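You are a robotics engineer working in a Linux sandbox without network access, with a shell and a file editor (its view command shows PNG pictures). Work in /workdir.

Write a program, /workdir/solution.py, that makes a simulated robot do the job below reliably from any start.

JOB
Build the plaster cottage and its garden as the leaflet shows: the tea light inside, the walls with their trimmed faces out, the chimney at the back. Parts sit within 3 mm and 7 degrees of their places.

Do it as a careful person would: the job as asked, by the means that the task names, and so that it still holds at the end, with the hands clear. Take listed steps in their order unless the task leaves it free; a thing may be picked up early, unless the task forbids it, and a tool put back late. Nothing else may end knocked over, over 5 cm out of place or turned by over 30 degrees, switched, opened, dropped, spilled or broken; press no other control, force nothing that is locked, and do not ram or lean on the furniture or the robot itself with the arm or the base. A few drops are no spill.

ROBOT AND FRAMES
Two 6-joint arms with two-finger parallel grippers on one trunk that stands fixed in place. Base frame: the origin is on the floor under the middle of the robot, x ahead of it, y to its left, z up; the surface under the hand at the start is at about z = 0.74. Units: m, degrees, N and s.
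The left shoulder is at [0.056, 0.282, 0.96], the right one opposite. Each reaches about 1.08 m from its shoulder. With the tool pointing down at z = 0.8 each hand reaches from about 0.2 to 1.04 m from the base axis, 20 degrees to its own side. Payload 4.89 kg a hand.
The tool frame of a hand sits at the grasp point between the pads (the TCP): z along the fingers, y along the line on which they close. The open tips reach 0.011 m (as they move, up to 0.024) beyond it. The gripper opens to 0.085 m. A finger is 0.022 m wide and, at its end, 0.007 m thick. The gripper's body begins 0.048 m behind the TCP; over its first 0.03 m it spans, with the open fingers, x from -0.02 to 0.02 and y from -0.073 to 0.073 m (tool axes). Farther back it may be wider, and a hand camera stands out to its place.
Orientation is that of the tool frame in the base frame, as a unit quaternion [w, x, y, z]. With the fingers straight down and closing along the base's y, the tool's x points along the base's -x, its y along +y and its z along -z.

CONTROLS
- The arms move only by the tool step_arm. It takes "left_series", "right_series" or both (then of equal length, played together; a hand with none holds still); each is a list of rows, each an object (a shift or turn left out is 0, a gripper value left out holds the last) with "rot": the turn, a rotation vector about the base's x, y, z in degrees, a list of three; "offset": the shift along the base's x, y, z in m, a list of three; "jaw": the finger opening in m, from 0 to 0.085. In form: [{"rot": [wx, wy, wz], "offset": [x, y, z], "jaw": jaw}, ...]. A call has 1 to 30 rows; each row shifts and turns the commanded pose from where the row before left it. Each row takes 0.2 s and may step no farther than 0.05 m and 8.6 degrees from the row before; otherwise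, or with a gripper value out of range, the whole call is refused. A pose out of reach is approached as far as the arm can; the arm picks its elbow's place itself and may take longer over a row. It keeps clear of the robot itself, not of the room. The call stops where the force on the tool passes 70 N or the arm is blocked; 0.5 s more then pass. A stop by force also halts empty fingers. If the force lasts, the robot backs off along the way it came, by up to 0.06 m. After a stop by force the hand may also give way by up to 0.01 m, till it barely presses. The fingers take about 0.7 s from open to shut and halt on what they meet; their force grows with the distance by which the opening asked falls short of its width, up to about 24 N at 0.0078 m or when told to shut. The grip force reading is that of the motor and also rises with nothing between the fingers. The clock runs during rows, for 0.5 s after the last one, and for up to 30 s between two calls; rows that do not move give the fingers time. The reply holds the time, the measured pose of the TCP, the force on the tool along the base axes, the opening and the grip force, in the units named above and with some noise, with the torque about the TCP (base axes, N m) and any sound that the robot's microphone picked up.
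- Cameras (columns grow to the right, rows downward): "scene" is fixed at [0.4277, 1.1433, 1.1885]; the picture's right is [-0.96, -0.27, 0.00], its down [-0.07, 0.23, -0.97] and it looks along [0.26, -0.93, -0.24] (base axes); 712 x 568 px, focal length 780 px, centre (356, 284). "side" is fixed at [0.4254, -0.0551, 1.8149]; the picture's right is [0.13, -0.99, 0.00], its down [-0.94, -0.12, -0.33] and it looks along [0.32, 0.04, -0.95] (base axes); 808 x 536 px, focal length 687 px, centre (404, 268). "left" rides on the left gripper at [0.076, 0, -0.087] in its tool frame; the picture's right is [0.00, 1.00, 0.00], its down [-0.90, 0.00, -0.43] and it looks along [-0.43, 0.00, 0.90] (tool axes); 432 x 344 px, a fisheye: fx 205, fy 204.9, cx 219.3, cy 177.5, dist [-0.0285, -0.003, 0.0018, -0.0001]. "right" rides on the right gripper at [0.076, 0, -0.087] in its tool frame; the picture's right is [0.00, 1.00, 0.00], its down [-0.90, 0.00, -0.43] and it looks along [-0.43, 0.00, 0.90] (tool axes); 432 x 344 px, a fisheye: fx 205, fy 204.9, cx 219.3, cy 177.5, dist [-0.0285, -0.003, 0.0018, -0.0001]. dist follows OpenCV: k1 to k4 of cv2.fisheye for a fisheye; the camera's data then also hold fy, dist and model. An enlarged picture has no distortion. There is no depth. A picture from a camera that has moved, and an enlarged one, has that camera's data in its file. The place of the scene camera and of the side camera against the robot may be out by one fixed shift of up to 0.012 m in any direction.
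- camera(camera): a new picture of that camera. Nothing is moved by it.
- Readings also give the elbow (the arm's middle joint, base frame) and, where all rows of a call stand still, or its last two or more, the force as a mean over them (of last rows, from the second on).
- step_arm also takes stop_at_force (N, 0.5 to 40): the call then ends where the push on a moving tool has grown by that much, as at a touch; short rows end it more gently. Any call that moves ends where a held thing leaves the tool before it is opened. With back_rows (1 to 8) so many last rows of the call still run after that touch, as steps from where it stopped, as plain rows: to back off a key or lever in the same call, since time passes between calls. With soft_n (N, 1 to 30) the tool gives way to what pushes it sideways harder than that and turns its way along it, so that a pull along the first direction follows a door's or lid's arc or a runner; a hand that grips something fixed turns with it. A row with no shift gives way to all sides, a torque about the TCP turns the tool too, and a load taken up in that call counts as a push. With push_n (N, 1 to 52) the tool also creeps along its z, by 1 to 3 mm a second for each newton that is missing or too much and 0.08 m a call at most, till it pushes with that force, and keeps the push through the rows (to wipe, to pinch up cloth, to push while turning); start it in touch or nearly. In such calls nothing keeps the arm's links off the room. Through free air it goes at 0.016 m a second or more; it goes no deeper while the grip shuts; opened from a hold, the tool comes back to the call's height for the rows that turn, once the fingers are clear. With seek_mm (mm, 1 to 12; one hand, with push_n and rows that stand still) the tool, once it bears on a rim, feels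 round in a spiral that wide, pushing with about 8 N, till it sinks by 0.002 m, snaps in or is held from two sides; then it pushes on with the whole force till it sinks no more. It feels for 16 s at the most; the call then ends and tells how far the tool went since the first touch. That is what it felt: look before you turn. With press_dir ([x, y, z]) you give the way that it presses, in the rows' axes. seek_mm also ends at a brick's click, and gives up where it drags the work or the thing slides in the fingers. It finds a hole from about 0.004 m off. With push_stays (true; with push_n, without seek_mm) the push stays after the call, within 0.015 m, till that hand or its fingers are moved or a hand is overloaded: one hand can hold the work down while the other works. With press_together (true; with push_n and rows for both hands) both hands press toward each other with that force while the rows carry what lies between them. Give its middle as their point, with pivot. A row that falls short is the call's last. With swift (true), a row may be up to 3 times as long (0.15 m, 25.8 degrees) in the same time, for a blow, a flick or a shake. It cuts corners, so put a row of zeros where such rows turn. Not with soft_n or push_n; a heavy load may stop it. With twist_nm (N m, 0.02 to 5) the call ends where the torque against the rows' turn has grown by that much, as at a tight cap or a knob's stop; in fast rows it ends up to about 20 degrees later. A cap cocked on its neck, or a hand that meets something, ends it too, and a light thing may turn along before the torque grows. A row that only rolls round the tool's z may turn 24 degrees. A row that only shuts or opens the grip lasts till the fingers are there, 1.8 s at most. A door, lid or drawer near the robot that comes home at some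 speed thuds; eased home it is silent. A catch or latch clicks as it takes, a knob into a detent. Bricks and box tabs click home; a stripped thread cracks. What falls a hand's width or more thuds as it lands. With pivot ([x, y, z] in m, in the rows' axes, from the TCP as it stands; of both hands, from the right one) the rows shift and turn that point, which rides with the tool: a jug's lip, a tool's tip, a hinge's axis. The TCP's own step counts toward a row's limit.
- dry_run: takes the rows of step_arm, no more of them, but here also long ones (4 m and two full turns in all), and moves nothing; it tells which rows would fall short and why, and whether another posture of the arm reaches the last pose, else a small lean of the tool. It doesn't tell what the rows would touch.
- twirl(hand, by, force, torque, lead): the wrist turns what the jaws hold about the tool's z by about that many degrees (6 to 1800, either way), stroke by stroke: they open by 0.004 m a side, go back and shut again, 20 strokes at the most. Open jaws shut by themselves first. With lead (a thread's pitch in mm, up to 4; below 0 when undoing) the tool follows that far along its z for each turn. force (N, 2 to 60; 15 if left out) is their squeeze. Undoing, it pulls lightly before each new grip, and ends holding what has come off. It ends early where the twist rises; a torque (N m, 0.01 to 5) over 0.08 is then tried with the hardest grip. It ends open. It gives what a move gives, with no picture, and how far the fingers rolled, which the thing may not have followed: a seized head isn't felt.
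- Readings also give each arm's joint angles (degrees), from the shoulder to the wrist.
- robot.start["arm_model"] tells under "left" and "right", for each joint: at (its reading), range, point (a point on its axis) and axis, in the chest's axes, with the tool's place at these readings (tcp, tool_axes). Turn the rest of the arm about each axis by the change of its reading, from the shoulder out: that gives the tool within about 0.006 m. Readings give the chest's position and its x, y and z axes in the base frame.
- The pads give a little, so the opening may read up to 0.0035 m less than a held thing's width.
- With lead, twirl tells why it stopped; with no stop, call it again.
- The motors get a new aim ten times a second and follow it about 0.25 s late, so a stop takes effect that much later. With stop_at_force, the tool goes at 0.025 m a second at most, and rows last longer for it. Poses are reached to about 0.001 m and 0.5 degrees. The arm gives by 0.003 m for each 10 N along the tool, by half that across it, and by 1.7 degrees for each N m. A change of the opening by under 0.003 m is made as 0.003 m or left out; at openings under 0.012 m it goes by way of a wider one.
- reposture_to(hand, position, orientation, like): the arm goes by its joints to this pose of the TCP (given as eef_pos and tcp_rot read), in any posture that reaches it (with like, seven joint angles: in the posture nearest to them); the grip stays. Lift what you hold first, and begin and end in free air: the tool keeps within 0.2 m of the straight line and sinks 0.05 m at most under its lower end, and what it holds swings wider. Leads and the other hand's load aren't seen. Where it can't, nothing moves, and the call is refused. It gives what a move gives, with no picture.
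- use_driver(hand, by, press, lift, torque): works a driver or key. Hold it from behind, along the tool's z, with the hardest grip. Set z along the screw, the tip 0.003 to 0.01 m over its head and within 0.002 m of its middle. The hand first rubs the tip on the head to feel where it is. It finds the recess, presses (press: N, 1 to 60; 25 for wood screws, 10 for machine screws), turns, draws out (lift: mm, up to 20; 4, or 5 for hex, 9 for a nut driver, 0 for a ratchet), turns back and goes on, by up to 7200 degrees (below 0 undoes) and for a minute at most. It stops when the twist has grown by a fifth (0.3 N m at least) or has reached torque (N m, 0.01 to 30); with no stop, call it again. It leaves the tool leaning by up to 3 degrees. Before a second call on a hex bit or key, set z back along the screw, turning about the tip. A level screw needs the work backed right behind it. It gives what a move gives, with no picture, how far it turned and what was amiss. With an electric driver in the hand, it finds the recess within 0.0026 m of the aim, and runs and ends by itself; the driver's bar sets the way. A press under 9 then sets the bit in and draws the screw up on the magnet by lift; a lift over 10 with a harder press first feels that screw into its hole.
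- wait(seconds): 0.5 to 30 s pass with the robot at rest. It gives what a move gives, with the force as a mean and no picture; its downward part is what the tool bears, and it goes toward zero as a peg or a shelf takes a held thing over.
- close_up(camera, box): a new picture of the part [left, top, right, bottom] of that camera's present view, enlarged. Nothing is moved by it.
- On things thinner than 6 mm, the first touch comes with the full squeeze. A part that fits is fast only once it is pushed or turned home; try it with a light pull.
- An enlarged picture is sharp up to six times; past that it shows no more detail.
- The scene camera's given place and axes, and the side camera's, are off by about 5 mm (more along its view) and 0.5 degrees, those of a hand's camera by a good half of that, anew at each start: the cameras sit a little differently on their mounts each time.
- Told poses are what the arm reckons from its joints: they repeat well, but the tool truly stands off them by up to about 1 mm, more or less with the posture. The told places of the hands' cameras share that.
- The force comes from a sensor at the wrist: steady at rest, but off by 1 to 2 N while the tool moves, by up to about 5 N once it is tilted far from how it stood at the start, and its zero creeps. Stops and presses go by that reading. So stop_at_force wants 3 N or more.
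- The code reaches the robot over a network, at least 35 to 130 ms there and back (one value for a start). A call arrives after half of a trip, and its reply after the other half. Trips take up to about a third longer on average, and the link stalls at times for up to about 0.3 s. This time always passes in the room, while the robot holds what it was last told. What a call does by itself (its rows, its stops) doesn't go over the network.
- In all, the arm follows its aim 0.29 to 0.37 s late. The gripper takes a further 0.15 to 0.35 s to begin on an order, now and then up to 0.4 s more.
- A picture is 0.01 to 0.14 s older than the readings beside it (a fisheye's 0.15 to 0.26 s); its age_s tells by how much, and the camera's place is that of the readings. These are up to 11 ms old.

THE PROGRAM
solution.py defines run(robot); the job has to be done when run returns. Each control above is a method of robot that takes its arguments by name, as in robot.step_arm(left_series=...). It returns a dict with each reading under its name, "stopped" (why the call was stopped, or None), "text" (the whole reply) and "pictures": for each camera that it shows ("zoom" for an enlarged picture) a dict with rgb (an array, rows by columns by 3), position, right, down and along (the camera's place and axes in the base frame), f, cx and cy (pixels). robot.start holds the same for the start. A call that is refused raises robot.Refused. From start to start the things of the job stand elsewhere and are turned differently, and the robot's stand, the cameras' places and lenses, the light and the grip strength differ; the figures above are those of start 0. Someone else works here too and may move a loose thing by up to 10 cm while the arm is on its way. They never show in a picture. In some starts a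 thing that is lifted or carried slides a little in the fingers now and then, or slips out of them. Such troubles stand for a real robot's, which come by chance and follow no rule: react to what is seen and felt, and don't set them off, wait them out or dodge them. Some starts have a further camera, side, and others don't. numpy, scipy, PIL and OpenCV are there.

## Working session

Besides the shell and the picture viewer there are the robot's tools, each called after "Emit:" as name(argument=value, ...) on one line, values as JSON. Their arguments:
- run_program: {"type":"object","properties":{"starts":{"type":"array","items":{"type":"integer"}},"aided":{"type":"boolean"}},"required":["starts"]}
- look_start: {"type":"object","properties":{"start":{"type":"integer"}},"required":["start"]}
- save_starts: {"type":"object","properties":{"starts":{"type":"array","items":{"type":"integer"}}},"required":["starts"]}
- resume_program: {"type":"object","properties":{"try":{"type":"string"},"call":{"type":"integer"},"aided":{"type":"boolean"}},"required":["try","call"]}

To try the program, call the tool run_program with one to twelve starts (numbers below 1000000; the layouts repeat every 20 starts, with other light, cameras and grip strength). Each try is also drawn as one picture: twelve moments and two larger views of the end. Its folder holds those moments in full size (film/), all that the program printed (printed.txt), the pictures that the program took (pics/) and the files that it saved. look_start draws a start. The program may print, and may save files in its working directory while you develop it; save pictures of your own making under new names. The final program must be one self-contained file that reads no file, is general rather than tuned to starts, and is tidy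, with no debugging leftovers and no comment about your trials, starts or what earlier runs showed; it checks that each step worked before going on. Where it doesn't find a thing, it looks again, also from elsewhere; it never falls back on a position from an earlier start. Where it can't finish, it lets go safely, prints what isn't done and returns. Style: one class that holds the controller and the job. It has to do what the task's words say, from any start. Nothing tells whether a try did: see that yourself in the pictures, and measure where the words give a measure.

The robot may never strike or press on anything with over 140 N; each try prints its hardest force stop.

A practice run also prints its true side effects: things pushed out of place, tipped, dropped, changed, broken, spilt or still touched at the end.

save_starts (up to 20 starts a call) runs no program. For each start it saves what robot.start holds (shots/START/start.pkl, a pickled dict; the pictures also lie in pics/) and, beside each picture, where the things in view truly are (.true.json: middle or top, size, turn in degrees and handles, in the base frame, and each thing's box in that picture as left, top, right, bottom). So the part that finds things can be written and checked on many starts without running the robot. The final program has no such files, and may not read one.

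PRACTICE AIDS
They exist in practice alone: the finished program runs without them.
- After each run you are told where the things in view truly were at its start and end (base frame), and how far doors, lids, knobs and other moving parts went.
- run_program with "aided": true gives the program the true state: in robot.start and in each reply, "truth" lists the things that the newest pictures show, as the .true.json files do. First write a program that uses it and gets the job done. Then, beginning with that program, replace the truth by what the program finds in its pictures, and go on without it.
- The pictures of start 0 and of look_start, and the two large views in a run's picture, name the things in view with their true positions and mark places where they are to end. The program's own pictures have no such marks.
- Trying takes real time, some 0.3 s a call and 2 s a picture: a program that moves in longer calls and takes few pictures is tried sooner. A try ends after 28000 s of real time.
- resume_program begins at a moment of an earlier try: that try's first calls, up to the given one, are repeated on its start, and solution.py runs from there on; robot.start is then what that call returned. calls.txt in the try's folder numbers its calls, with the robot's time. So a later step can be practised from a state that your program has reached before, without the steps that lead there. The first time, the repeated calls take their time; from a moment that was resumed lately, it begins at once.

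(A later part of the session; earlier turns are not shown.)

```bash
cd /workdir && cat src/h_robot.py src/i_look.py
```

```text
# ---------------------------------------------------------------- the controller and the job

TABLE, TABLE_TINT = 0.74, np.array([0.93, 1.0, 1.05])
NEAREST_WALL = -0.55
TRAVEL_LEVEL = 0.125
PARKS = {"right": (0.36, -0.33, 1.05), "left": (0.33, 0.48, 1.05)}
TILES = [(0.93, -0.28), (0.93, -0.5), (0.93, -0.72), (0.67, -0.72), (0.67, -0.5), (0.67, -0.28), (0.67, -0.05), (0.93, -0.05),
         (0.93, 0.18), (0.67, 0.18)]
TILE_RADIUS = 0.175
FROM_ABOVE, FROM_ASIDE, FROM_ELSEWHERE = (16, 26, 36, 46), (36, 44), (4, 22, 30, 42)
KIT = ("leaflet", "base", "rack", "roof", "tree", "tree", "toadstool", "frog", "light", "chimney")
FURNISHINGS = ("leaflet", "base", "rack")
SURE, LIKELY = 0.52, 0.3
TOUCH, DRIFT_GAIN = 4.0, 0.25
TRIAL_LEANS = [(0, 0), (0.12, 0.12), (-0.12, -0.12), (-0.12, 0.12), (0.12, -0.12)]
GRAZE, SQUEEZE, FIRM, APPROACH = 0.6 * MM, 4 * MM, 22.0, 12 * MM
BETWEEN_GABLES = 60 * MM
NUDGES = MM * np.array([(0, 0), (2, 0), (-2, 0), (0, 2), (0, -2), (2, 2), (-2, -2), (2, -2), (-2, 2), (0, 0), (4, 0), (-4, 0)])
MOVES, ATTEMPTS = 6, 7


class Setback(Exception):
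    """A step didn't work out."""


class CottageBuilder:
    def __init__(self, robot):
        self.robot, self.readings = robot, robot.start
        self.hands = {}
        for name in HANDS:
            lens, tool = make_view(robot.start["pictures"][name], np.eye(4), 1), self.tool(name)
            self.hands[name] = Record(name=name, aim=tool, opening=WIDEST, lens=lens, seat=invert(tool) @ lens.told,
                                      mount=np.eye(4), balance=colour_balance(lens, TABLE, TABLE_TINT), calibrated=False)
        self.hand = None
        self.load = None
        self.things = []
        self.table = Record(pose=upright(0, 0, TABLE), place=None, front=np.inf)
        for kind in KIT:
            self.add(kind)
        self.leaflet, self.base, self.rack = self.things[:3]
        self.wall = min(NEAREST_WALL, posture("right", self.tool("right")).links[:, 1].min() - LINK_RADIUS - 0.025)

    # ------------------------------------------------------------ what is known of the things

    def add(self, kind, frame=None, support=None):
        thing = Record(kind=kind, shape=SHAPES[kind], pose=None, support=support, place=None, lost=True, obstacles=[])
        self.things.append(thing)
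        if frame is not None:
            self.settle(thing, frame)

    def settle(self, thing, frame):
        """Notes a thing's pose; what stands on it goes with it."""
        for other in self.things:
            if other.support is thing:
                self.settle(other, frame @ invert(thing.pose) @ other.pose)
        if thing.pose is None:
            self.table.front = min(self.table.front, carry(frame, thing.shape.corners)[:, 0].min())
        touchable = UP * 2 * MM * (thing.kind == "base")
        thing.pose, thing.lost = frame, False
        thing.obstacles = [make_obstacle(carry(frame, piece) - touchable) for piece in thing.shape.pieces]

    def miss(self, thing):
        """Notes that a thing has to be found again, and returns the setback that this is."""
        thing.lost, thing.support, thing.place, thing.obstacles = True, None, None, []
        return Setback(f"the {thing.kind} isn't where it was")

    def known(self, thing):
        """Whether the poses of a thing and of all that bears it are sure."""
        return not thing.lost and (thing.support is None or self.known(thing.support))

    def riders(self, thing):
        """All that stands on a thing, directly or not."""
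        return [rider for other in self.things if other.support is thing for rider in (other, *self.riders(other))]

    def obstacles(self, but=None):
        room = [box((0, 2), (-2, 2), [TABLE]), box((-1, 2), (-2, self.wall), [3])]
        standing = [thing for thing in self.things if thing is not but]
        if self.load:
            standing = [thing for thing in standing if thing is not self.load.part and thing.support is not self.load.part]
        return [make_obstacle(piece) for piece in room] + [piece for thing in standing for piece in thing.obstacles]

    def blockers(self, but=None):
        """What may hide a thing: all the others whose poses are sure."""
        return [(thing.pose, thing.shape.solid, (12 if thing is self.leaflet else 1.5) * MM) for thing in self.things
                if thing is not but and self.known(thing)]

    # ------------------------------------------------------------ moving

    def tool(self, name=None):
        name = name or self.hand.name
        w, x, y, z = self.readings[name + "_tcp_rot"]
        return pose(self.readings[name + "_eef_pos"], Rotation.from_quat([x, y, z, w]).as_rotvec())

    def gap(self):
        return self.readings[self.hand.name + "_gripper_width"]

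    def play(self, tools, **options):
        """Sends one row for each pose; False if the robot stopped on the way."""
        rows = [{"offset": (end - start)[:3, 3].tolist(), "rot": (turn_between(start, end) / DEG).tolist(), "jaw": self.hand.opening}
                for start, end in zip([self.hand.aim, *tools], tools)]
        self.hand.aim = tools[-1]
        for first in range(0, len(rows), ROWS_A_CALL):
            self.readings = self.robot.step_arm(**{self.hand.name + "_series": rows[first:first + ROWS_A_CALL]}, **options)
            if self.readings["stopped"]:
                self.hand.aim = self.tool()
                return False
        return True

    def near(self, goal):
        return length((goal - self.tool())[:3, 3]) < 2 * MM and length(turn_between(self.tool(), goal)) < DEG

    def go(self, *stops, step=ROW_SHIFT):
        """Moves through free air by way of these poses and comes to rest at the last."""
        for _ in range(3):
            tools = [self.hand.aim]
            for stop in stops:
                tools += between(self.hand.name, tools[-1], stop, step)
            if not self.play(tools[1:] + [stops[-1]]):
                raise Setback("the arm was " + self.readings["stopped"])
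            for _ in range(4):
                if self.near(stops[-1]):
                    self.hand.aim = blend(self.hand.aim, self.tool(), DRIFT_GAIN)
                    return
                self.readings = self.robot.wait(seconds=0.5)
            self.hand.aim, stops = self.tool(), stops[-1:]
        raise Setback("the arm fell short")

    def line_up(self, goal, point):
        """Puts a point that rides with the tool closely over where the goal has it.

        The joints move in small jumps, so slightly different leans about that point are tried.
        """
        for k, lean in enumerate(TRIAL_LEANS):
            self.go(goal @ pose(point) @ pose(turn=(*np.radians(lean), 0)) @ pose(-point), step=0.01)
            if length((carry(self.tool(), point) - carry(goal, point))[:2]) < (0.35 + 0.07 * k) * MM:
                break

    def feel(self, offset, step):
        """Moves slowly by the offset; False if something is met on the way."""
        start, way = self.hand.aim, unit(offset)
        free = self.play(between(self.hand.name, start, shifted(start, offset), step), stop_at_force=TOUCH)
        if not free:
            self.hand.aim = shifted(start, way * (way @ (self.tool() - start)[:3, 3]))
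        return free

    def set_fingers(self, opening):
        self.hand.opening = opening
        self.play([self.hand.aim])

    def cargo(self):
        """Points on the hand and on what it holds, in the tool's axes."""
        if self.load is None:
            return gripper(self.hand.opening).skin
        shape = self.load.part.shape
        return np.vstack([gripper(self.load.grip.width).skin, carry(self.load.held, np.vstack([shape.corners, shape.points]))])

    def aloft(self, tool, level=TRAVEL_LEVEL):
        """The pose, raised till the hand and its load are at that level over the table, and within reach."""
        lowest = carry(tool, self.cargo())[:, 2].min()
        return within_reach(self.hand.name, shifted(tool, UP * max(0.0, TABLE + level - lowest)))

    def above(self, tool, least):
        """The nearest pose over this one, at least so much higher, where the hand and its load are well clear."""
        skin, obstacles = self.cargo() if self.load else np.vstack([self.cargo(), gripper(WIDEST).skin]), self.obstacles()
        for lift in np.arange(least, 0.16, 0.01):
            raised = within_reach(self.hand.name, shifted(tool, way_up(tool) * lift), LEAST_SPARE)
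            if clearance(carry(raised, skin), obstacles, 0.02) > 0.011:
                break
        return raised

    def berth(self, tool):
        """The pose, or one a little to its side from which the load passes its neighbours better on the way up or down."""
        points, obstacles = carry(tool, self.cargo()), self.obstacles()
        offsets = np.vstack([np.zeros(3), post(oval(0, 0, 7 * MM, count=8), [0])])
        best = max(offsets, key=lambda offset: clearance(points + offset, obstacles, 6 * MM) - 0.3 * length(offset))
        return within_reach(self.hand.name, shifted(tool, best), LEAST_SPARE)

    def rise(self):
        """Lifts the hand, and its load, clear of all that is near."""
        lifted = shifted(self.hand.aim, way_up(self.hand.aim) * 0.014)
        stops = [within_reach(self.hand.name, lifted, LEAST_SPARE)]
        if self.load and not np.allclose(self.berth(lifted), stops[0]):
            stops.append(self.berth(lifted))
        self.go(*stops, self.above(stops[-1], 0.008), step=0.014)

    def travel(self, goal):
        """Moves to a pose in free air, over the top of everything unless it is close by."""
        name, start, skin, obstacles = self.hand.name, self.hand.aim, self.cargo(), self.obstacles()
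        levels = (0, TRAVEL_LEVEL, 0.18, 0.24, 0.3)[int(length((goal - start)[:2, 3]) > 0.08):]
        wanted = min(0.02, room_for(name, [start, goal], skin, obstacles) - 2 * MM)
        for share, inward, level in product((1, 0.4), (0, 0.12), levels):
            first, last = self.aloft(start, level), self.aloft(goal, level)
            drawn = [shifted(tool, unit(-tool[:3, 3] * [1, 1, 0]) * inward) for tool in (first, last) if inward]
            stops = [start, first, *drawn, last, goal]
            stops = [start] + [stop for before, stop in zip(stops, stops[1:]) if not np.allclose(before, stop)]
            tools = np.array([start] + [tool for pair in zip(stops, stops[1:]) for tool in between(name, *pair, 0.015)])
            if posture(name, tools).spare.min() > LEAST_SPARE / 2 and room_for(name, tools, skin, obstacles) >= wanted * share:
                return self.go(*stops[1:] or [goal])
        raise Setback("no clear way for the hand")

    def park(self):
        self.hand.opening = WIDEST
        self.travel(shifted(pointing_down(), PARKS[self.hand.name]))

    def use(self, name):
        """Makes this the working hand, with the other one out of its way."""
        if self.hand is None:
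            self.hand = self.hands[HANDS[1 - HANDS.index(name)]]
        if self.hand.name != name:
            self.park()
            self.hand = self.hands[name]

    # ------------------------------------------------------------ looking

    def picture(self, points=None):
        """A new view; enlarged to frame the points, if any are given."""
        name, lens = self.hand.name, self.hand.lens
        if points is None:
            picture = self.robot.camera(camera=name)["pictures"][name]
        else:
            lens.camera = self.tool() @ self.hand.seat @ self.hand.mount
            pixels = np.clip(project(lens, points), 0, lens.size)
            low, high = pixels.min(axis=0), pixels.max(axis=0)
            half = np.clip((high - low).max() / 2, 36, 140)
            middle = np.clip((low + high) / 2, half, lens.size - half)
            frame = np.rint(np.r_[middle - half, middle + half]).astype(int).tolist()
            picture = self.robot.close_up(camera=name, box=frame)["pictures"]["zoom"]
        view = make_view(picture, self.hand.mount, self.hand.balance)
        view.tool = view.told @ invert(self.hand.seat)
        view.fingers = (view.tool, gripper(self.gap()).solid, 2 * MM)
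        if self.load:
            self.settle(self.load.part, view.tool @ self.load.held)
        return view

    @staticmethod
    def bearing(name, point):
        out = point - SHOULDERS[name]
        return np.arctan2(out[1], out[0])

    def station(self, name, target, yaws, tilts, distances, thing=None):
        """The easiest pose from which a hand's camera is aimed at the target, with little of the thing hidden; or None.

        The yaws count from the arm's bearing.
        """
        choices = product(self.bearing(name, target) + np.radians(yaws), np.radians(tilts), distances)
        tools = np.array([aimed_at(target, *choice) for choice in choices])
        costs = strain(name, tools)
        for k in np.flatnonzero(np.isfinite(costs)) if thing else ():
            eye = carry(tools[k], CAMERA_PLACE)
            costs[k] += 8 * hidden(eye, carry(thing.pose, thing.shape.points[::8]), self.blockers(thing)).mean()
        skin, obstacles = self.cargo() if self.load else gripper(WIDEST).skin, self.obstacles()
        for k in np.argsort(costs, kind="stable")[:np.isfinite(costs).sum()]:
            if room_for(name, tools[k], skin, obstacles) > 0.02:
                return tools[k]
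        return None

    def visit(self, target, tilts, distances, thing=None):
        """Aims the camera at the target, with the other hand if this one can't; False if neither can."""
        for name in sorted(HANDS, key=lambda name: name != self.hand.name)[:1 if self.load else 2]:
            tool = self.station(name, target, (0, 25, -25, 50, -50, 80, -80), tilts, distances, thing)
            if tool is not None:
                self.use(name)
                if not self.load:
                    self.hand.opening = WIDEST
                self.travel(tool)
                return True
        return False

    def tour(self, target, points, stations):
        """Views of the points from those of the stations (yaws, tilts, distance) that the working hand can take."""
        views = []
        for yaws, tilts, distance in stations:
            tool = self.station(self.hand.name, target, yaws, tilts, (distance, distance + 0.04))
            if tool is not None:
                self.travel(tool)
                views.append(self.picture(points))
        return views

    def calibrate(self, thing):
        """Finds how the working hand's camera truly sits, from several views of a thing; returns the last view."""
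        target = carry(thing.pose, UP * PLATE * MM)
        square = wrap(heading(thing.pose) + np.pi / 2 - self.bearing(self.hand.name, target), np.pi) / DEG
        views = self.tour(target, carry(thing.pose, np.vstack([thing.shape.corners * 1.1, (0, 0, 0.1)])),
                          [((-80, -60), (16, 28), 0.24), ((0,), (16, 28), 0.38), ((80, 60), (16, 28), 0.24),
                           ((square, square / 2), (36, 44), 0.29)])
        mount, frame, count = calibrate(views, thing.shape, thing.pose, self.hand.mount, TABLE, self.blockers(thing))
        if count < 3:
            raise self.miss(thing)
        self.hand.mount, self.hand.calibrated = mount, True
        self.settle(thing, upright(*frame[:2, 3], TABLE, heading(frame)))
        views[-1].camera = views[-1].told @ mount
        return views[-1]

    def unexplained(self, view, point, thing):
        """Whether a patch of colour at this point may be the thing, given the others that are known."""
        others = [other for other in self.things if other is not thing and self.known(other)]
        foot = np.array([[*point[:2], TABLE + 5 * MM]])
        return (0.4 < point[0] < 1.3 and self.wall < point[1] < 0.42
                and clearance(foot, [piece for other in others for piece in other.obstacles], 0.02) > 8 * MM
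                and unhidden(view, point[None], [(other.pose, other.shape.solid, 0) for other in others])[0])

    def sighting(self, view, thing):
        """The best sign in the view of a lost thing that stands on the table, or None."""
        riders = [(invert(thing.pose) @ other.pose, other.shape.solid, 4 * MM) for other in self.riders(thing)]
        results = search(view, thing.kind, TABLE, self.blockers(), riders, lambda point: self.unexplained(view, point, thing))
        for found in results:
            found.merit *= min(1.0, found.whole / (0.5 if thing.kind in FURNISHINGS else 0.95)) ** 2
            if thing is self.rack and thing.pose is not None and length(turn_between(thing.pose, found.pose)) > np.pi / 2:
                found.pose = found.pose @ upright(0, 0, 0, np.pi)
        return max(results, key=lambda found: found.merit, default=None)

    def look_for(self, things):
        """Searches the table tile by tile, from where the things were last seen, till none of them is lost."""
        last_seen = [tuple(thing.pose[:2, 3]) for thing in things if thing.lost and thing.pose is not None]
        doubtful = []
        for x, y in last_seen + sorted(TILES, key=lambda tile: length(np.subtract(tile, last_seen[0])) if last_seen else 0):
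            lost = [thing for thing in things if thing.lost]
            if not lost:
                break
            y = max(y, self.wall + 0.13)
            if not self.load:
                self.use("left" if y > 0.1 else "right")
            if not self.visit(np.array([x, y, TABLE]), (8, 16, 24, 32, 40, 48), (0.45,)):
                continue
            views = {}
            for thing in lost:
                wide = thing.kind in FURNISHINGS
                if wide not in views:
                    views[wide] = self.picture(None if wide else post(oval(x, y, TILE_RADIUS), [TABLE + 0.02]))
                found = self.sighting(views[wide], thing)
                if found and found.merit > SURE:
                    self.settle(thing, found.pose)
                elif found and found.merit > LIKELY:
                    doubtful.append((found, thing, views[wide]))
        for found, thing, view in sorted(doubtful, key=lambda entry: -entry[0].merit):
            if thing.lost and self.unexplained(view, carry(found.pose, thing.shape.middle), thing):
                self.settle(thing, found.pose)

    def locate(self, part, point):
        """The best fit of a lost part, however it may lie, to views of a point from three sides; None if it can't be seen."""
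        centre = np.array([point[0], max(point[1], self.wall + 0.1), TABLE])
        if not self.load:
            self.use("left" if centre[1] > 0.05 else "right")
        if not self.visit(centre, (8, 16, 24, 32, 40), (0.4,)):
            return None
        views = [self.picture(post(oval(*centre[:2], HUNT_RADIUS + part.shape.radius), [TABLE + 0.02]))]
        for thing in (self.base, self.rack):
            if length(thing.pose[:3, 3] - centre) < HUNT_RADIUS and not self.confirm(views[0], thing, 8 * MM, 8 * DEG):
                raise self.miss(thing)
        frames = likely_poses(views[0], part.kind, centre, self.blockers()) + [part.pose] * (part.pose is not None)
        views += self.tour(centre, post(oval(*centre[:2], HUNT_RADIUS + part.shape.radius / 2), [TABLE + 0.02]),
                           [((-80, -60, -40), (28, 36, 44), 0.3), ((80, 60, 40), (28, 36, 44), 0.3)])
        return hunt(views, part.kind, frames, self.blockers())

    def track_down(self, part):
        """Looks ever farther from where a part was last seen; the longer that takes, the less sure a find has to be."""
        last_seen = part.pose[:2, 3] if part.pose is not None else np.array(TILES[0])
        grid = box(np.arange(0.6, 1.05, 0.2), np.arange(-0.65, 0.4, 0.2), [0])[:, :2]
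        finds = []
        for k, point in enumerate([last_seen, *sorted(grid, key=lambda point: length(point - last_seen))]):
            finds += filter(None, [self.locate(part, point)])
            best = max(finds, key=lambda found: found.merit, default=None)
            if best and best.merit > max(LIKELY, SURE - 0.02 * k):
                return self.settle(part, squared_up(part.kind, best.pose, TABLE))
        raise Setback(f"the {part.kind} can't be found")

    def find_wall(self):
        if self.visit(np.array([*TILES[0], TABLE]), (8, 16), (0.45,)):
            end = table_end(self.picture(), TABLE)
            if end is not None:
                self.wall = min(self.wall, end - 0.02)

    def survey(self):
        """Finds whatever is lost or not yet known, and calibrates each hand's camera once."""
        right, left = (self.hands[name] for name in HANDS)
        if not right.calibrated:
            self.use("right")
            self.find_wall()
        self.look_for([self.base, self.rack] + [self.leaflet] * (not right.calibrated))
        if self.base.lost or self.rack.lost:
            raise Setback("the base or the rack can't be found")
        if not left.calibrated and not any(thing.support is self.rack for thing in self.things):
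            for _, x, y in RACK_SLOTS:
                self.add("door gable", self.rack.pose @ upright(x * MM, y * MM, FLOOR * MM), self.rack)
        if not right.calibrated:
            self.use("right")
            self.calibrate(self.base)
        self.look_for([thing for thing in self.things if thing.pose is None and thing is not self.leaflet])
        if not left.calibrated:
            self.use("left")
            view = self.calibrate(self.rack)
            self.things = [thing for thing in self.things if thing.support is not self.rack]
            frame, panels = rack_contents(view, self.rack.pose, self.blockers())
            self.settle(self.rack, frame)
            for kind, found in panels:
                self.add(kind, found.pose, self.rack)
        for part in self.things:
            if part.lost and part is not self.leaflet:
                self.track_down(part)

    def confirm(self, view, thing, shift, turn, closely=False):
        """Renews a thing's pose from the view; False if it isn't there, or doesn't match closely where that is asked."""
        found = judge(view, thing.kind, thing.pose, shift, turn, self.blockers(thing))
        matches = found.share > SURE and found.merit > LIKELY if closely else found.share > 0.4
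        there = matches and length(found.change[:2]) < 1.6 * shift
        if there:
            self.settle(thing, found.pose)
        return there

    def inspect(self, part, tilts):
        """Renews a part's pose from close by, and that of the base or rack that it stands on."""
        lost, play = part, (2.5 * MM, 4 * DEG) if part.support else (8 * MM, 8 * DEG)
        for tilts in (tilts, FROM_ELSEWHERE):
            middle = carry(part.pose, part.shape.middle)
            if self.visit(middle, tilts, np.array([0.16, 0.2, 0.25]) + part.shape.radius, part):
                reach = part.shape.radius + (0.05 if part.support else 0.015)
                view = self.picture(middle + box(*[(-reach * 0.7, reach * 0.7)] * 3))
                lost = part.support if part.support and not self.confirm(view, part.support, 8 * MM, 3 * DEG) else part
                if lost is part and self.confirm(view, part, *play, closely=True):
                    return
        raise self.miss(lost)
```

```bash
cd /workdir && cat src/j_job.py; cat z_spy.py
```

```text
    # ------------------------------------------------------------ where parts can go

    def placed(self, name):
        return next((thing for thing in self.things if thing.place == name), None)

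    def spot(self, name):
        """A place of the leaflet, as a seat on what bears it."""
        kind, x, y, z, yaw = PLACES[name]
        if kind == "chimney":
            return make_spot(self.placed("roof"), upright(0, PEG * MM, RIDGE_TOP * MM), kind, name)
        outward = pose((0, -0.4 * MM * kind.endswith("gable"), 0))
        return make_spot(self.base, upright(x * MM, y * MM, z * MM, yaw * DEG) @ outward, kind, name)

    def free_slots(self, part):
        """The empty slots of the rack, and for a gable those of the base, that would take a panel either way round."""
        slots = [(self.rack, x, y) for size, x, y in RACK_SLOTS if part.kind.endswith(size)]
        slots += [(self.base, x, y) for kind, x, y, _, _ in PLACES.values() if kind.endswith("gable") and part.kind.endswith("gable")]
        others = [thing.pose[:3, 3] for thing in self.things if thing is not part and thing.support]
        spots = [make_spot(support, upright(x * MM, y * MM, FLOOR * MM, yaw), "panel") for support, x, y in slots for yaw in (0, np.pi)]
        return [spot for spot in spots if all(length(other - (spot.support.pose @ spot.seat)[:3, 3]) > 0.02 for other in others)]

    def rests(self, part, tilts=(0,)):
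        """Spots of free table where a part can be set down at these tilts."""
        obstacles, radius = self.obstacles(part)[1:], part.shape.radius
        grid = box(np.arange(self.table.front + radius + 0.01, 0.96, 0.025), np.arange(-0.55, 0.25, 0.025), [TABLE + 5 * MM])
        rooms = np.array([clearance(point[None], obstacles, radius + 0.06) - radius for point in grid])
        chosen = []
        for k in np.argsort(length(grid[:, :2] - (0.68, -0.15)) - 5 * rooms):
            if rooms[k] > 0.01 and len(chosen) < 6 and all(length(grid[k] - point) > 0.1 for point in chosen):
                chosen.append(grid[k])
        return [make_spot(self.table, upright(x, y, 0, yaw) @ tipped(part.kind, tilt), "table") for x, y, _ in chosen
                for tilt in tilts for yaw in np.arange(0, (2 * np.pi if tilt else period(part.kind)) or DEG, 30 * DEG)]

    def scene(self, part):
        return Record(kind=part.kind, obstacles=self.obstacles(part), hand=self.hand.name, known={})

    def plan(self, parts, spot):
        """The easiest of the parts to bring to the spot, and its next move; a fallen one is first stood up."""
        options = []
        for part in parts:
            if tilt_of(part.pose) < STANDING:
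                goals, rests = [spot], self.free_slots(part) or self.rests(part)
            else:
                goals, rests = self.rests(part), self.rests(part, TILTS[part.kind][0])
            move = goals and first_move(self.scene(part), part.pose, goals, rests)
            if move:
                options.append((part, move))
        if not options:
            raise Setback(f"no {parts[0].kind} can be reached")
        return min(options, key=lambda option: option[1].cost)

    # ------------------------------------------------------------ moving one part

    def holds(self):
        """Whether something keeps the fingers from the opening asked."""
        return self.gap() > self.hand.opening + SQUEEZE / 3

    def squeeze(self, width):
        """Touches a part before pressing it, since fingers that arrive at speed come close to cracking the plaster."""
        for _ in range(3):
            self.set_fingers(width - GRAZE)
            self.set_fingers(width - SQUEEZE)
            if self.readings[self.hand.name + "_grip_force"] < FIRM:
                break
            width = self.gap()

    def take(self, part, grip):
        """Grips a part and lifts it clear."""
        tool = part.pose @ grip.tool
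        self.hand.opening = grip.opening
        self.travel(self.above(tool, 0.02))
        view = self.picture(carry(part.pose, part.shape.corners * 1.5))
        found = judge(view, part.kind, part.pose, 3 * MM, 3 * DEG, self.blockers(part))
        if found.count and found.share < 0.4:
            raise self.miss(part)
        if not self.feel((tool - self.hand.aim)[:3, 3] + way_up(tool) * 4 * MM, 4 * MM):
            raise self.miss(part)
        self.go(tool)
        slack = (invert(self.tool()) @ tool)[:3, 3] * [1, 0, 1]
        self.squeeze(grip.width)
        if abs(self.gap() - grip.width) > SQUEEZE / 2:
            self.set_fingers(grip.opening)
            raise self.miss(part)
        part.support = part.place = None
        held = shifted(invert(grip.tool), slack)
        self.load = Record(part=part, grip=grip, gripped=held, held=held)
        self.rise()

    def in_hand(self, view):
        """The part's pose in the tool's axes as the view shows it; as last known where the view can't tell."""
        load, shape = self.load, self.load.part.shape
        if load.grip.width < 0.012:
            pads = view.tool @ pose((0, 0, tip_reach(load.grip.width) - 8 * MM))
            pads[:3, 0], pads[:3, 2] = np.cross(way_up(pads), pads[:3, 1]), -way_up(pads)
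            found = fit_edge_on(view, shape, view.tool @ load.gripped, pads)
        else:
            found = fit([view], shape, view.tool @ load.gripped, [0, 0, 9 * MM, 0, 0, 0])
        return invert(view.tool) @ found.pose if found.share > 0.5 else load.held

    def sight(self, move, shift):
        """Renews, from one picture, how far the part has slid between the pads and where its seat is."""
        load, support = self.load, move.spot.support
        goal = support.pose @ move.seat
        view = self.picture(np.vstack([carry(self.tool() @ load.held, load.part.shape.corners * 1.2),
                                       post(oval(*goal[:2, 3], load.part.shape.radius + 0.04), [goal[2, 3]])]))
        if not self.holds():
            raise Setback(f"the {load.part.kind} slipped")
        load.held = self.in_hand(view)
        self.settle(load.part, view.tool @ load.held)
        if support is not self.table and not self.confirm(view, support, shift, shift / 0.15):
            raise self.miss(support)

    def seek(self, width):
        """Feels round for the hole in a spiral, with a light push."""
        self.readings = self.robot.step_arm(**{self.hand.name + "_series": [{"jaw": self.hand.opening}] * 3},
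                                            push_n=7, seek_mm=width, press_dir=[0, 0, -1])
        self.hand.aim = self.tool()

    def put(self, move):
        """Carries the held part to its seat, feels it home and lets go."""
        spot, part = move.spot, self.load.part
        narrows = BETWEEN_GABLES if part.kind == "wall" and spot.place else spot.entry

        def over(height, nudge=(0, 0)):
            return shifted(spot.support.pose @ move.seat @ pose((*nudge, 0)), UP * height) @ invert(self.load.held)

        def short():
            return (self.tool() - over(0))[2, 3]

        self.travel(self.above(self.aloft(over(narrows)), 0))
        self.sight(move, 8 * MM)
        hover = self.berth(over(narrows + APPROACH))
        self.go(self.above(hover, 0.02), hover, step=0.03)
        rim = 0.0
        for touches, nudge in enumerate(NUDGES):
            self.sight(move, 3 * MM)
            before = spot.support.pose
            self.line_up(over(narrows + APPROACH, nudge), self.load.held[:3, 3])
            self.feel(-UP * (narrows + APPROACH + 6 * MM), 1.4 * MM)
            if short() < spot.entry + APPROACH:
                narrows, rim = spot.entry, max(rim, self.tool()[2, 3])
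                if spot.seek and touches >= spot.touches and short() > 3.5 * MM:
                    self.seek(spot.seek)
            if short() < spot.home or rim - self.tool()[2, 3] > spot.entry - 2.5 * MM:
                break
            self.go(shifted(self.hand.aim, UP * (narrows + APPROACH - short())), step=0.006)
        else:
            raise Setback(f"the {part.kind} doesn't go into its place")
        if spot.support.place:
            self.sight(move, 5 * MM)
            self.go(shifted(self.hand.aim, (before - spot.support.pose)[:3, 3]), step=MM)
            self.settle(spot.support, before)
        self.let_go(spot.support.pose @ move.seat, None if spot.support is self.table else spot.support)

    def let_go(self, frame, support=None):
        load, self.load = self.load, None
        self.set_fingers(load.grip.opening)
        load.part.support = support
        self.settle(load.part, frame)
        self.rise()

    def recover(self):
        """Frees the hand after a setback: a dropped part is noted as lost, a held one is set down on the table."""
        self.readings = self.robot.wait(seconds=1)
        self.hand.aim = self.tool()
        if self.load and not self.holds():
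            self.set_fingers(max(self.hand.opening - SQUEEZE, SQUEEZE))
            if not self.holds():
                self.miss(self.load.part)
                self.load = None
        self.rise()
        if self.load:
            self.survey()
            part, grip = self.load.part, self.load.grip
            rests = self.rests(part, (0, *TILTS[part.kind][0]))
            start = shifted(pointing_down(), PARKS[self.hand.name]) @ invert(grip.tool)
            move = rests and best_move(self.scene(part), start, rests, np.inf, [grip], [self.hand.name])
            if not move:
                raise Setback(f"there is no room to set the {part.kind} down")
            self.put(move)

    # ------------------------------------------------------------ the whole job

    def misfit(self, part, spot):
        """How far a part is from its seat, as a share of what is allowed."""
        off = invert(spot.support.pose @ spot.seat) @ part.pose
        turn = wrap(heading(off), period(part.kind)) if period(part.kind) else 0.0
        return max(length(off[:3, 3]) / (3 * MM), np.hypot(turn, tilt_of(off)) / (7 * DEG))

    def fill(self, name):
        """Moves a part, by as many steps as it takes, till it is seen to sit in one place of the leaflet.

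        A seat that guides its part can only leave it too high, which shows from aside; the frog has to be centred by eye.
        """
        spot = self.spot(name)
        parts = [part for part in self.things if part.kind == PLACES[name][0] and part.place in (None, name)]
        for part in parts:
            part.place = None
        for moves in range(MOVES):
            part = min(parts, key=lambda part: self.misfit(part, spot))
            if self.misfit(part, spot) < 2:
                part.support = spot.support
                self.inspect(part, FROM_ABOVE if part.kind == "frog" else FROM_ASIDE)
                if self.misfit(part, spot) < (0.5 + 0.08 * moves if part.kind == "frog" else 1):
                    part.place = name
                    return
            in_the_way = length((spot.support.pose @ spot.seat - part.pose)[:3, 3]) < part.shape.radius
            part, move = self.plan([part] if in_the_way else parts, spot)
            self.use(move.hand)
            before = part.pose
            self.inspect(part, FROM_ABOVE)
            if length((part.pose - before)[:3, 3]) < 5 * MM and length(turn_between(before, part.pose)) < 4 * DEG:
                self.use(move.hand)
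                self.take(part, move.grip)
                self.put(move)
        raise Setback("it doesn't come to its place")

    def persist(self, name):
        """Fills a place, starting afresh after each setback; False if that doesn't help."""
        for attempt in range(ATTEMPTS):
            try:
                if attempt:
                    self.recover()
                self.survey()
                for earlier in takewhile(lambda other: other != name, PLACES):
                    if not self.placed(earlier):
                        self.fill(earlier)
                self.fill(name)
                return True
            except (Setback, self.robot.Refused) as setback:
                print(f"{name}: {setback}")
        return False

    def withdraw(self):
        """Lowers anything still held till it bears, lets go and parks the hand."""
        try:
            self.readings = self.robot.wait(seconds=0.5)
            self.hand.aim = self.tool()
            if self.load:
                self.feel(UP * (TABLE - carry(self.tool(), self.cargo())[:, 2].min()), 3 * MM)
                self.let_go(self.tool() @ self.load.held)
            self.rise()
            self.park()
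        except (Setback, self.robot.Refused) as setback:
            print(f"parking: {setback}")

    def build(self):
        """Fills the places in the leaflet's order, then checks once more those that the roof doesn't hide."""
        names = list(PLACES)
        all(self.persist(name) for name in names + names[names.index("roof"):])
        self.withdraw()
        missing = [name for name in names if not self.placed(name)]
        print("Not done: " + ", ".join(missing) if missing else "The cottage and its garden are built.")


def run(robot):
    CottageBuilder(robot).build()

import pickle,traceback,time
np.set_printoptions(precision=1,suppress=True,linewidth=200)
NAMES={'garden base':'base','panel rack':'rack','door gable':'door gable','heart gable':'heart gable','window wall':'wall','picket fence':'fence','cottage roof':'roof','chimney':'chimney','battery tea light':'light','garden tree':'tree','toadstool':'toadstool','pond frog':'frog','leaflet':'leaflet'}
LOG=open('log.txt','w',buffering=1)
def log(*a): print(*a,file=LOG)
def desc(T): return np.r_[T[:3,3]*1000,np.cross(UP,T[:3,2])[:2]/DEG,heading(T)/DEG]
def delta(A,B): return np.r_[(B-A)[:3,3]*1000,turn_between(A,B)/DEG]
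class Spy:
    def __init__(s,r): s.r=r; s.start=r.start; s.Refused=r.Refused; s.truth=r.start.get('truth'); s.pic=None; s.calls=0; s.stop=None
    def __getattr__(s,k):
        def f(**a):
            o=getattr(s.r,k)(**a); s.calls+=1
            if o.get('pictures'): s.pic=list(o['pictures'].values())[0]
            if o.get('truth') is not None: s.truth=o['truth']
            if o.get('stopped') and 'as was asked' not in o['stopped'] and 'it sank' not in o['stopped']: log('   STOP',s.calls,o['stopped'][:300]); s.stop=1
            if o.get('heard'): log('   SOUND',s.calls,o['heard'])
            return o
        return f
B=[None]
_judge=judge
def judge(view,kind,frame,shift,turn,blockers):
    f=_judge(view,kind,frame,shift,turn,blockers); view.last=f
    if shift==3*MM and turn==3*DEG: B[0].L(f'v{view.n} hover',kind,f'share {f.share:.2f} merit {f.merit:.2f} n {f.count}',delta(frame,f.pose)[[0,1,5]],B[0].err(kind,frame))
    return f
_hunt=hunt
def hunt(views,kind,frames,blockers):
    f=_hunt(views,kind,frames,blockers); B[0].L('HUNT',[v.n for v in views],kind,f'merit {f.merit:.2f} share {f.share:.2f} whole {f.whole:.2f} tilt {tilt_of(f.pose)/DEG:.0f}',desc(f.pose),B[0].err(kind,f.pose)); return f
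FAULTS=[]
ONLY=None
class Saver(CottageBuilder):
    n=0
    def L(s,*a): log(f"{s.readings['t']:.0f}s c{s.robot.calls} {s.hand.name[0] if s.hand else ''}",*a)
    def err(s,kind,T):
        c=carry(T,SHAPES[kind].middle); ts=[t for t in s.robot.truth or [] if NAMES.get(t['name'])==kind]
        if not ts or kind=='leaflet': return ''
        t=min(ts,key=lambda t:length(c-t['centre']))
        return f"err {(c-t['centre'])*1000} yaw {wrap(heading(T)-t['yaw']*DEG,period(kind) or 1e-9)/DEG:.1f} tilt {t['tilt']}"
    def picture(self,points=None):
        v=super().picture(points); v.n=self.n
        p=dict(self.robot.pic); p.update(truth=self.robot.truth,tool=v.tool,jaw=self.gap(),hand=self.hand.name,balance=self.hand.balance,mount=self.hand.mount,
            things=[(t.kind,t.pose,t.place) for t in self.things if not t.lost],lost=[(t.kind,t.pose) for t in self.things if t.lost],wall=self.wall,table=TABLE,held=(self.load.part.kind,self.load.gripped) if self.load else None,t=self.readings['t'])
        p['rgb']=cv2.imencode('.png',np.ascontiguousarray(p['rgb']))[1]
        pickle.dump(p,open('v%03d.pkl'%self.n,'wb')); self.n+=1
        return v
    def calibrate(s,thing):
        v=super().calibrate(thing); s.L('calibrated',delta(np.eye(4),s.hand.mount),'z %.4f'%thing.pose[2,3],s.err(thing.kind,thing.pose)); return v
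    def sighting(s,view,thing):
        f=super().sighting(view,thing)
        if f and f.merit>.2: s.L(f'v{view.n} sighting',thing.kind,'%.2f'%f.merit,s.err(thing.kind,f.pose))
        return f
    def confirm(s,view,thing,*a,**k):
        b=thing.pose; r=super().confirm(view,thing,*a,**k); f=view.last
        s.L(f'v{view.n} confirm',thing.kind,'' if r else 'FAIL',f'merit {f.merit:.2f} share {f.share:.2f} n {f.count} d',delta(b,f.pose)[[0,1,5]],s.err(thing.kind,f.pose)); return r
    def plan(s,parts,spot):
        c=time.process_time(); p,m=super().plan(parts,spot); s.L('== PLAN',spot.place,m.hand,'relay' if not m.spot.place else '',f'cost {m.cost:.1f}',desc(m.grip.tool),'w %.0f'%(m.grip.width*1000),'at',desc(p.pose),'cpu %.0f'%(time.process_time()-c)); s.name=spot.place; return p,m
    def line_up(s,goal,point):
        c=s.robot.calls; super().line_up(goal,point); s.L('  line',s.robot.calls-c,(carry(s.tool(),point)-carry(goal,point))*1000,delta(goal,s.tool())[3:],'spare %.0f'%(posture(s.hand.name,s.tool()).spare*1000))
    def feel(s,offset,step):
        g=shifted(s.hand.aim,offset); r=super().feel(offset,step); s.L('  feel',r,'load' if s.load else '',delta(g,s.tool()),np.array(s.readings[s.hand.name+'_force'])); return r
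    def true_of(s):
        T=s.tool()@s.load.gripped; c=carry(T,s.load.part.shape.middle); ts=[t for t in s.robot.truth or [] if NAMES.get(t['name'])==s.load.part.kind]
        if not ts: return None,None
        t=min(ts,key=lambda t:length(c-t['centre'])); e=(np.array(t['centre'])-c)*1000; y=s.tool()[:3,1]
        return np.array([e@unit(np.cross(y,UP)),e@y,e[2]]),t
    def in_hand(s,view):
        H=super().in_hand(view); e,t=s.true_of(); P=view.tool@s.load.gripped; Q=view.tool@H; y=view.tool[:3,1]; ax=unit(np.cross(y,UP))
        m=s.load.part.shape.middle; dc=(carry(Q,m)-carry(P,m))*1000
        s.L(f'v{view.n}   in hand {s.load.part.kind} centre',np.array([dc@ax,dc[2]]),'foot %.1f'%((Q-P)[:3,3]@ax*1000),'turn %.1f'%(turn_between(P,Q)@y/DEG),*(('true',e,'tilt',t['tilt']) if t else ())); return H
    def seek(s,w):
        z=s.tool(); super().seek(w); s.L('  SEEK',delta(z,s.tool())[:3],str(s.readings['stopped'])[30:90])
    def set_fingers(s,o):
        super().set_fingers(o); s.fs=getattr(s,'fs',[])+['%.1f>%.1f/%.0f'%(o*1000,s.gap()*1000,s.readings[s.hand.name+'_grip_force'])]
    def squeeze(s,w):
        s.fs=[]; super().squeeze(w); s.L('  squeeze',*s.fs)
    def rise(s):
        if s.load and not hasattr(s.load,'e'):
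            s.load.e=s.true_of()[0]; s.L('  gripped',s.load.part.kind,s.load.e,'gap %.1f'%(s.gap()*1000),s.readings[s.hand.name+'_grip_force'])
        super().rise()
    def drop(s,how):
        s.L('INJECT',how); o=s.hand.opening; s.load.e=None
        row={'jaw':min(.085,s.load.grip.width+.006)}
        s.robot.step_arm(**{s.hand.name+'_series':[row]}); s.robot.wait(seconds=.5)
        s.readings=s.robot.step_arm(**{s.hand.name+'_series':[{'jaw':o}]})
    def travel(s,goal):
        f=next((f for f in FAULTS if s.load and f[0]==s.name and hasattr(s.load,'e')),None)
        if f:
            FAULTS.remove(f)
            if f[1]: super().travel(s.above(blend(s.hand.aim,goal,f[1]),0))
            s.drop(f)
        super().travel(goal)
    def play(s,tools,**o):
        r=super().play(tools,**o)
        if s.load and getattr(s.load,'e',None) is not None:
            e,t=s.true_of()
            if t and abs(e[2]-s.load.e[2])>1.9: s.L('  TRUE-SLIDE',s.load.part.kind,e-s.load.e,'tilt',t['tilt'],'gap %.1f'%(s.gap()*1000),'z %.3f'%t['centre'][2],'rows',len(tools)); s.load.e=e
        return r
    def misfit(s,part,spot):
        r=super().misfit(part,spot)
        if r<3 and (r>1e-6) and getattr(s,'mf',None)!=r: s.L('misfit %.2f'%r,spot.place,desc(invert(spot.support.pose@spot.seat)@part.pose)); s.mf=r
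        return r
    def recover(s):
        s.L('RECOVER',traceback.format_exc().splitlines()[-1]); super().recover()
    def miss(s,thing):
        s.L('MISS',thing.kind,traceback.extract_stack()[-2].name,traceback.extract_stack()[-2].lineno); return super().miss(thing)
    def locate(s,part,point):
        s.L('LOCATE',part.kind,'%.3f %.3f'%tuple(point)); return super().locate(part,point)
def run(robot):
    b=B[0]=Saver(Spy(robot))
    try: b.build()
    except Exception: log(traceback.format_exc()); print(traceback.format_exc()[-100:])
    b.L('END')
```

```bash
cd /workdir && cp -r src src_bak4 && cat ed.py dev.py sv.py t26.py chk.py st.py && ls runs | tail -40
```

```text
def sub(f,a,b,n=1):
    f='src/'+f; s=open(f).read(); assert s.count(a)>=1,(f,a); open(f,'w').write(s.replace(a,b) if n==0 else s.replace(a,b,n))
def cut(f,a,b,new):
    f='src/'+f; s=open(f).read(); i=s.index(a); j=s.index(b,i) if b else len(s); open(f,'w').write(s[:i]+new+s[j:])
import glob,pickle,time,importlib,sys,os
os.chdir('/workdir')
open('cottage.py','w').write(''.join(open(f).read() for f in sorted(glob.glob('src/[a-y]_*.py'))))
from cottage import *
np.set_printoptions(precision=2,suppress=True,linewidth=180)
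def load(f):
    p=pickle.load(open(f,'rb'))
    if 'rgb' in p and p['rgb'].ndim<3: p['rgb']=cv2.imdecode(p['rgb'],1)
    return p
def overlay(view,shape,T,blockers=(),k=2):
    im=cv2.resize(np.clip(view.rgb,0,255).astype(np.uint8),None,fx=k,fy=k,interpolation=cv2.INTER_CUBIC)
    P,px,n=visible_edges(view,shape,T,blockers)
    if len(P):
      t,w=nearest_peaks(*edge_peaks(view,px,n,4),np.zeros(len(P)),1.5)
      for (u,v),ww in zip(px,w): cv2.circle(im,(int(((u+.5)*k-.5)*16),int(((v+.5)*k-.5)*16)),16,(0,255,255) if ww>.25 else (255,0,255),-1,cv2.LINE_AA,4)
    return im
def show(ims,cols,w=None,name='m.png'):
    if w: ims=[cv2.resize(i,(w,w*i.shape[0]//i.shape[1]),interpolation=cv2.INTER_AREA) for i in ims]
    H=max(i.shape[0] for i in ims); W=max(i.shape[1] for i in ims); ims=[np.pad(i,((0,H-i.shape[0]),(0,W-i.shape[1]),(0,0))) for i in ims]
    while len(ims)%cols: ims.append(ims[0]*0)
    cv2.imwrite(name,np.vstack([np.hstack(ims[r:r+cols]) for r in range(0,len(ims),cols)])[...,::-1])
def desc(T): return np.r_[T[:3,3]*1000,np.cross(UP,T[:3,2])[:2]/DEG,heading(T)/DEG]
def view_of(f,mount=None):
    p=load(f); v=make_view(p,p['mount'] if mount is None else mount,p['balance']); v.tool=p['tool']; v.fingers=(v.tool,gripper(p['jaw']).solid,2*MM); v.p=p; v.f=f; return v
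def rgb8(v): return np.clip(v.rgb,0,255).astype(np.uint8)
def label(im,t):
    im=np.ascontiguousarray(im); cv2.putText(im,t,(3,14),0,0.5,(0,0,0),3); cv2.putText(im,t,(3,14),0,0.5,(255,255,0),1); return im
NAMES={'garden base':'base','panel rack':'rack','door gable':'door gable','heart gable':'heart gable','window wall':'wall','picket fence':'fence','cottage roof':'roof','chimney':'chimney','battery tea light':'light','garden tree':'tree','toadstool':'toadstool','pond frog':'frog','leaflet':'leaflet'}
def true_pose(t):
    k=NAMES[t['name']]; T=upright(*t['centre'],t['yaw']*DEG)
    mid=np.array([0,0.0965,0.1325]) if k=='leaflet' else SHAPES[k].middle
    T=T@pose(-mid); T[2,3]=t['foot_top_z'][0]; return k,T
def true_things(i):
    from truths import truth
    seen=truth(i%20)
    for f in glob.glob(f'runs/0??_start{i%20+20}/v00[19].pkl')[:2]: seen=seen+(load(f)['truth'] or [])
    out=[]
    for t in seen:
        if t['name'] in NAMES:
            k,T=true_pose(t)
            if not any(k==a and length(T[:3,3]-B[:3,3])<.005 for a,B in out): out.append((k,T))
    return out
STARTS=(20,21,22,23,25,26,30,31,32,33,34,37)
def chart(Y,w=950,h=300,title=''):
    Y=np.asarray(Y,float).reshape(len(Y),-1); im=np.full((h,w,3),255,np.uint8); m=np.abs(Y).max()*1.05
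    f=lambda i,y:(int(40+i*(w-50)/len(Y)),int(h/2-y/m*h/2))
    st=10**np.floor(np.log10(m)); st=st/2 if m/st<3 else st
    for y in np.arange(-np.floor(m/st)*st,m,st): cv2.line(im,f(0,y),f(len(Y),y),(210,210,210)); cv2.putText(im,'%.2g'%round(y,6),(0,f(0,y)[1]+4),0,.4,(0,0,0))
    for k,col in zip(range(Y.shape[1]),[(255,0,0),(0,160,0),(0,0,255),(200,150,0),(200,0,200),(0,180,180)]):
        for i in range(len(Y)):
            cv2.circle(im,f(i,Y[i,k]),2,col,-1)
            if i: cv2.line(im,f(i-1,Y[i-1,k]),f(i,Y[i,k]),col,1,cv2.LINE_AA)
    cv2.putText(im,title,(50,14),0,.5,(0,0,0)); return im
class Fake:
    class Refused(Exception): pass
def builder_of(f,hand='right'):
    p=load(f); b=CottageBuilder.__new__(CottageBuilder); b.load=None; b.things=[]; b.wall=p['wall']; b.table=Record(pose=upright(0,0,TABLE),place=None,front=np.inf)
    b.hand=Record(name=hand,opening=WIDEST,aim=p['tool'])
    for k,T,place in p['things']:
        b.add(k,T); b.things[-1].place=place
    b.leaflet,b.base,b.rack=[next((t for t in b.things if t.kind==k),None) for k in ('leaflet','base','rack')]
    return b
import sys
from dev import *
# usage: sv.py width cols run:idx,idx ...
w=int(sys.argv[1]); cols=int(sys.argv[2]); ims=[]
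for a in sys.argv[3:]:
    r,idx=a.split(':')
    for i in idx.split(','):
        v=view_of(f'runs/{r}/v{int(i):03d}.pkl'); im=rgb8(v); im=cv2.resize(im,(w,w*im.shape[0]//im.shape[1]),interpolation=cv2.INTER_AREA); ims.append(label(im,f'{r[4:]} v{i}'))
show(ims,cols)
# offline plan of all layouts
from dev import *
import sys
WALLS={}
for i in map(int,sys.argv[1:]):
    b=CottageBuilder.__new__(CottageBuilder); b.load=None; b.things=[]; b.table=Record(pose=upright(0,0,TABLE),place=None,front=np.inf)
    b.hand=Record(name='left',opening=WIDEST); tt=true_things(i)
    for k,T in tt: b.add(k,T)
    b.leaflet,b.base,b.rack=[next((t for t in b.things if t.kind==k),None) for k in ('leaflet','base','rack')]
    for t in b.things:
        if t.kind in('wall','fence','door gable','heart gable'): t.support=b.rack
    b.wall=min(-0.66,min(t.pose[1,3] for t in b.things)-0.1) if i!=12 else -.743
    out=[]; t0=time.time()
    for name in PLACES:
        spot=b.spot(name); s=''
        for _ in range(4):
            parts=[p for p in b.things if p.kind==PLACES[name][0] and not p.place]
            try: part,m=b.plan(parts,spot)
            except Exception as e: s+=' FAIL '+repr(e); break
            part.support=None if m.spot.support is b.table else m.spot.support; b.settle(part,m.spot.support.pose@m.seat); b.hand.name=m.hand
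            s+=f' {m.hand[0]}{m.cost:.0f}'+('' if m.spot.place else '*'+getattr(m.spot.support,'kind','table')[0])
            if m.spot.place: part.place=name; break
        if '*' in s or 'FAIL' in s or m.cost>6: out.append(name+s)
        if 'FAIL' in s: break
    print(i,len(tt),'%.0fs'%(time.time()-t0),'; '.join(out))
# last known truth of each part against its place on the base
import sys
from dev import *
def check(ts):
    base=[t for t in ts if t['name']=='garden base'][0]; B=upright(*base['centre'][:2],TABLE,base['yaw']*DEG); out=[]
    for name,(kind,x,y,z,yaw) in PLACES.items():
        goal=B@upright(x*MM,y*MM,z*MM,yaw*DEG); c=carry(goal,SHAPES[kind].middle)
        cand=[t for t in ts if NAMES.get(t['name'])==kind]
        if not cand: continue
        t=min(cand,key=lambda t:length(c-t['centre'])); e=B[:3,:3].T@(np.array(t['centre'])-c)*1000
        a=wrap(t['yaw']*DEG-heading(goal),period(kind) or 1e-9)/DEG
        out.append((name,e,a,t.get('tilt',0)))
    return out
if __name__=='__main__':
  for d in sorted(glob.glob(f'runs/{sys.argv[1]}_start*'),key=lambda d:int(d.split('start')[1])):
    fs=sorted(glob.glob(d+'/v*.pkl')); seen={}
    for f in fs[-12:]:
        ts=load(f)['truth']
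        if any(t['name']=='garden base' for t in ts):
            for name,e,a,tilt in check(ts):
                if length(e)<25 or name not in seen: seen[name]=(e,a,tilt)
    print(d.split('start')[1],'|','; '.join(f'{n} {np.round(e,1)} {a:.0f} t{t}' for n,(e,a,t) in seen.items() if length(e)>2.0 or abs(a)>4 or t>2))
import sys,re,glob
for d in sorted(glob.glob(f'runs/{sys.argv[1]}_start*'),key=lambda d:int(d.split('start')[1])):
    out=[];cur=None
    for l in open(d+'/log.txt'):
        m=re.search(r'== PLAN (.*?) (right|left) (relay)? ?cost',l)
        if m: cur=[m.group(1).replace('right ','R').replace('left ','L').replace(' gable','G')+('*' if m.group(3) else ''),'']; out.append(cur)
        elif cur is None: continue
        elif 'feel False load' in l: cur[1]+='f'
        elif 'feel True load' in l: cur[1]+='T'
        elif 'SEEK' in l: cur[1]+='s'
        elif 'TRUE-SLIDE' in l: cur[1]+='~'
        elif 'RECOVER' in l: cur[1]+='!'
        elif 'misfit' in l and not cur[1].endswith('.'): cur[1]+=' '+l.split('misfit')[1].split()[0][1:4]+'.'
    print(d.split('start')[1],'|',', '.join(f'{a}:{b}' for a,b in out if b[:2]!='f ' or b[3]>'4'))
018_start6
018_start7
018_start8
019_start100
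019_start101
019_start102
019_start103
019_start104
019_start105
019_start106
019_start4
020_start0
020_start10
020_start11
020_start12
020_start13
020_start9
021_start13
022_start13
023_start13
024_start13
025_start13
026_start13
027_start100
027_start101
027_start102
027_start104
027_start105
027_start12
027_start13
027_start4
028_start13
029_start112
029_start113
029_start114
029_start115
029_start116
029_start117
029_start118
029_start119
```

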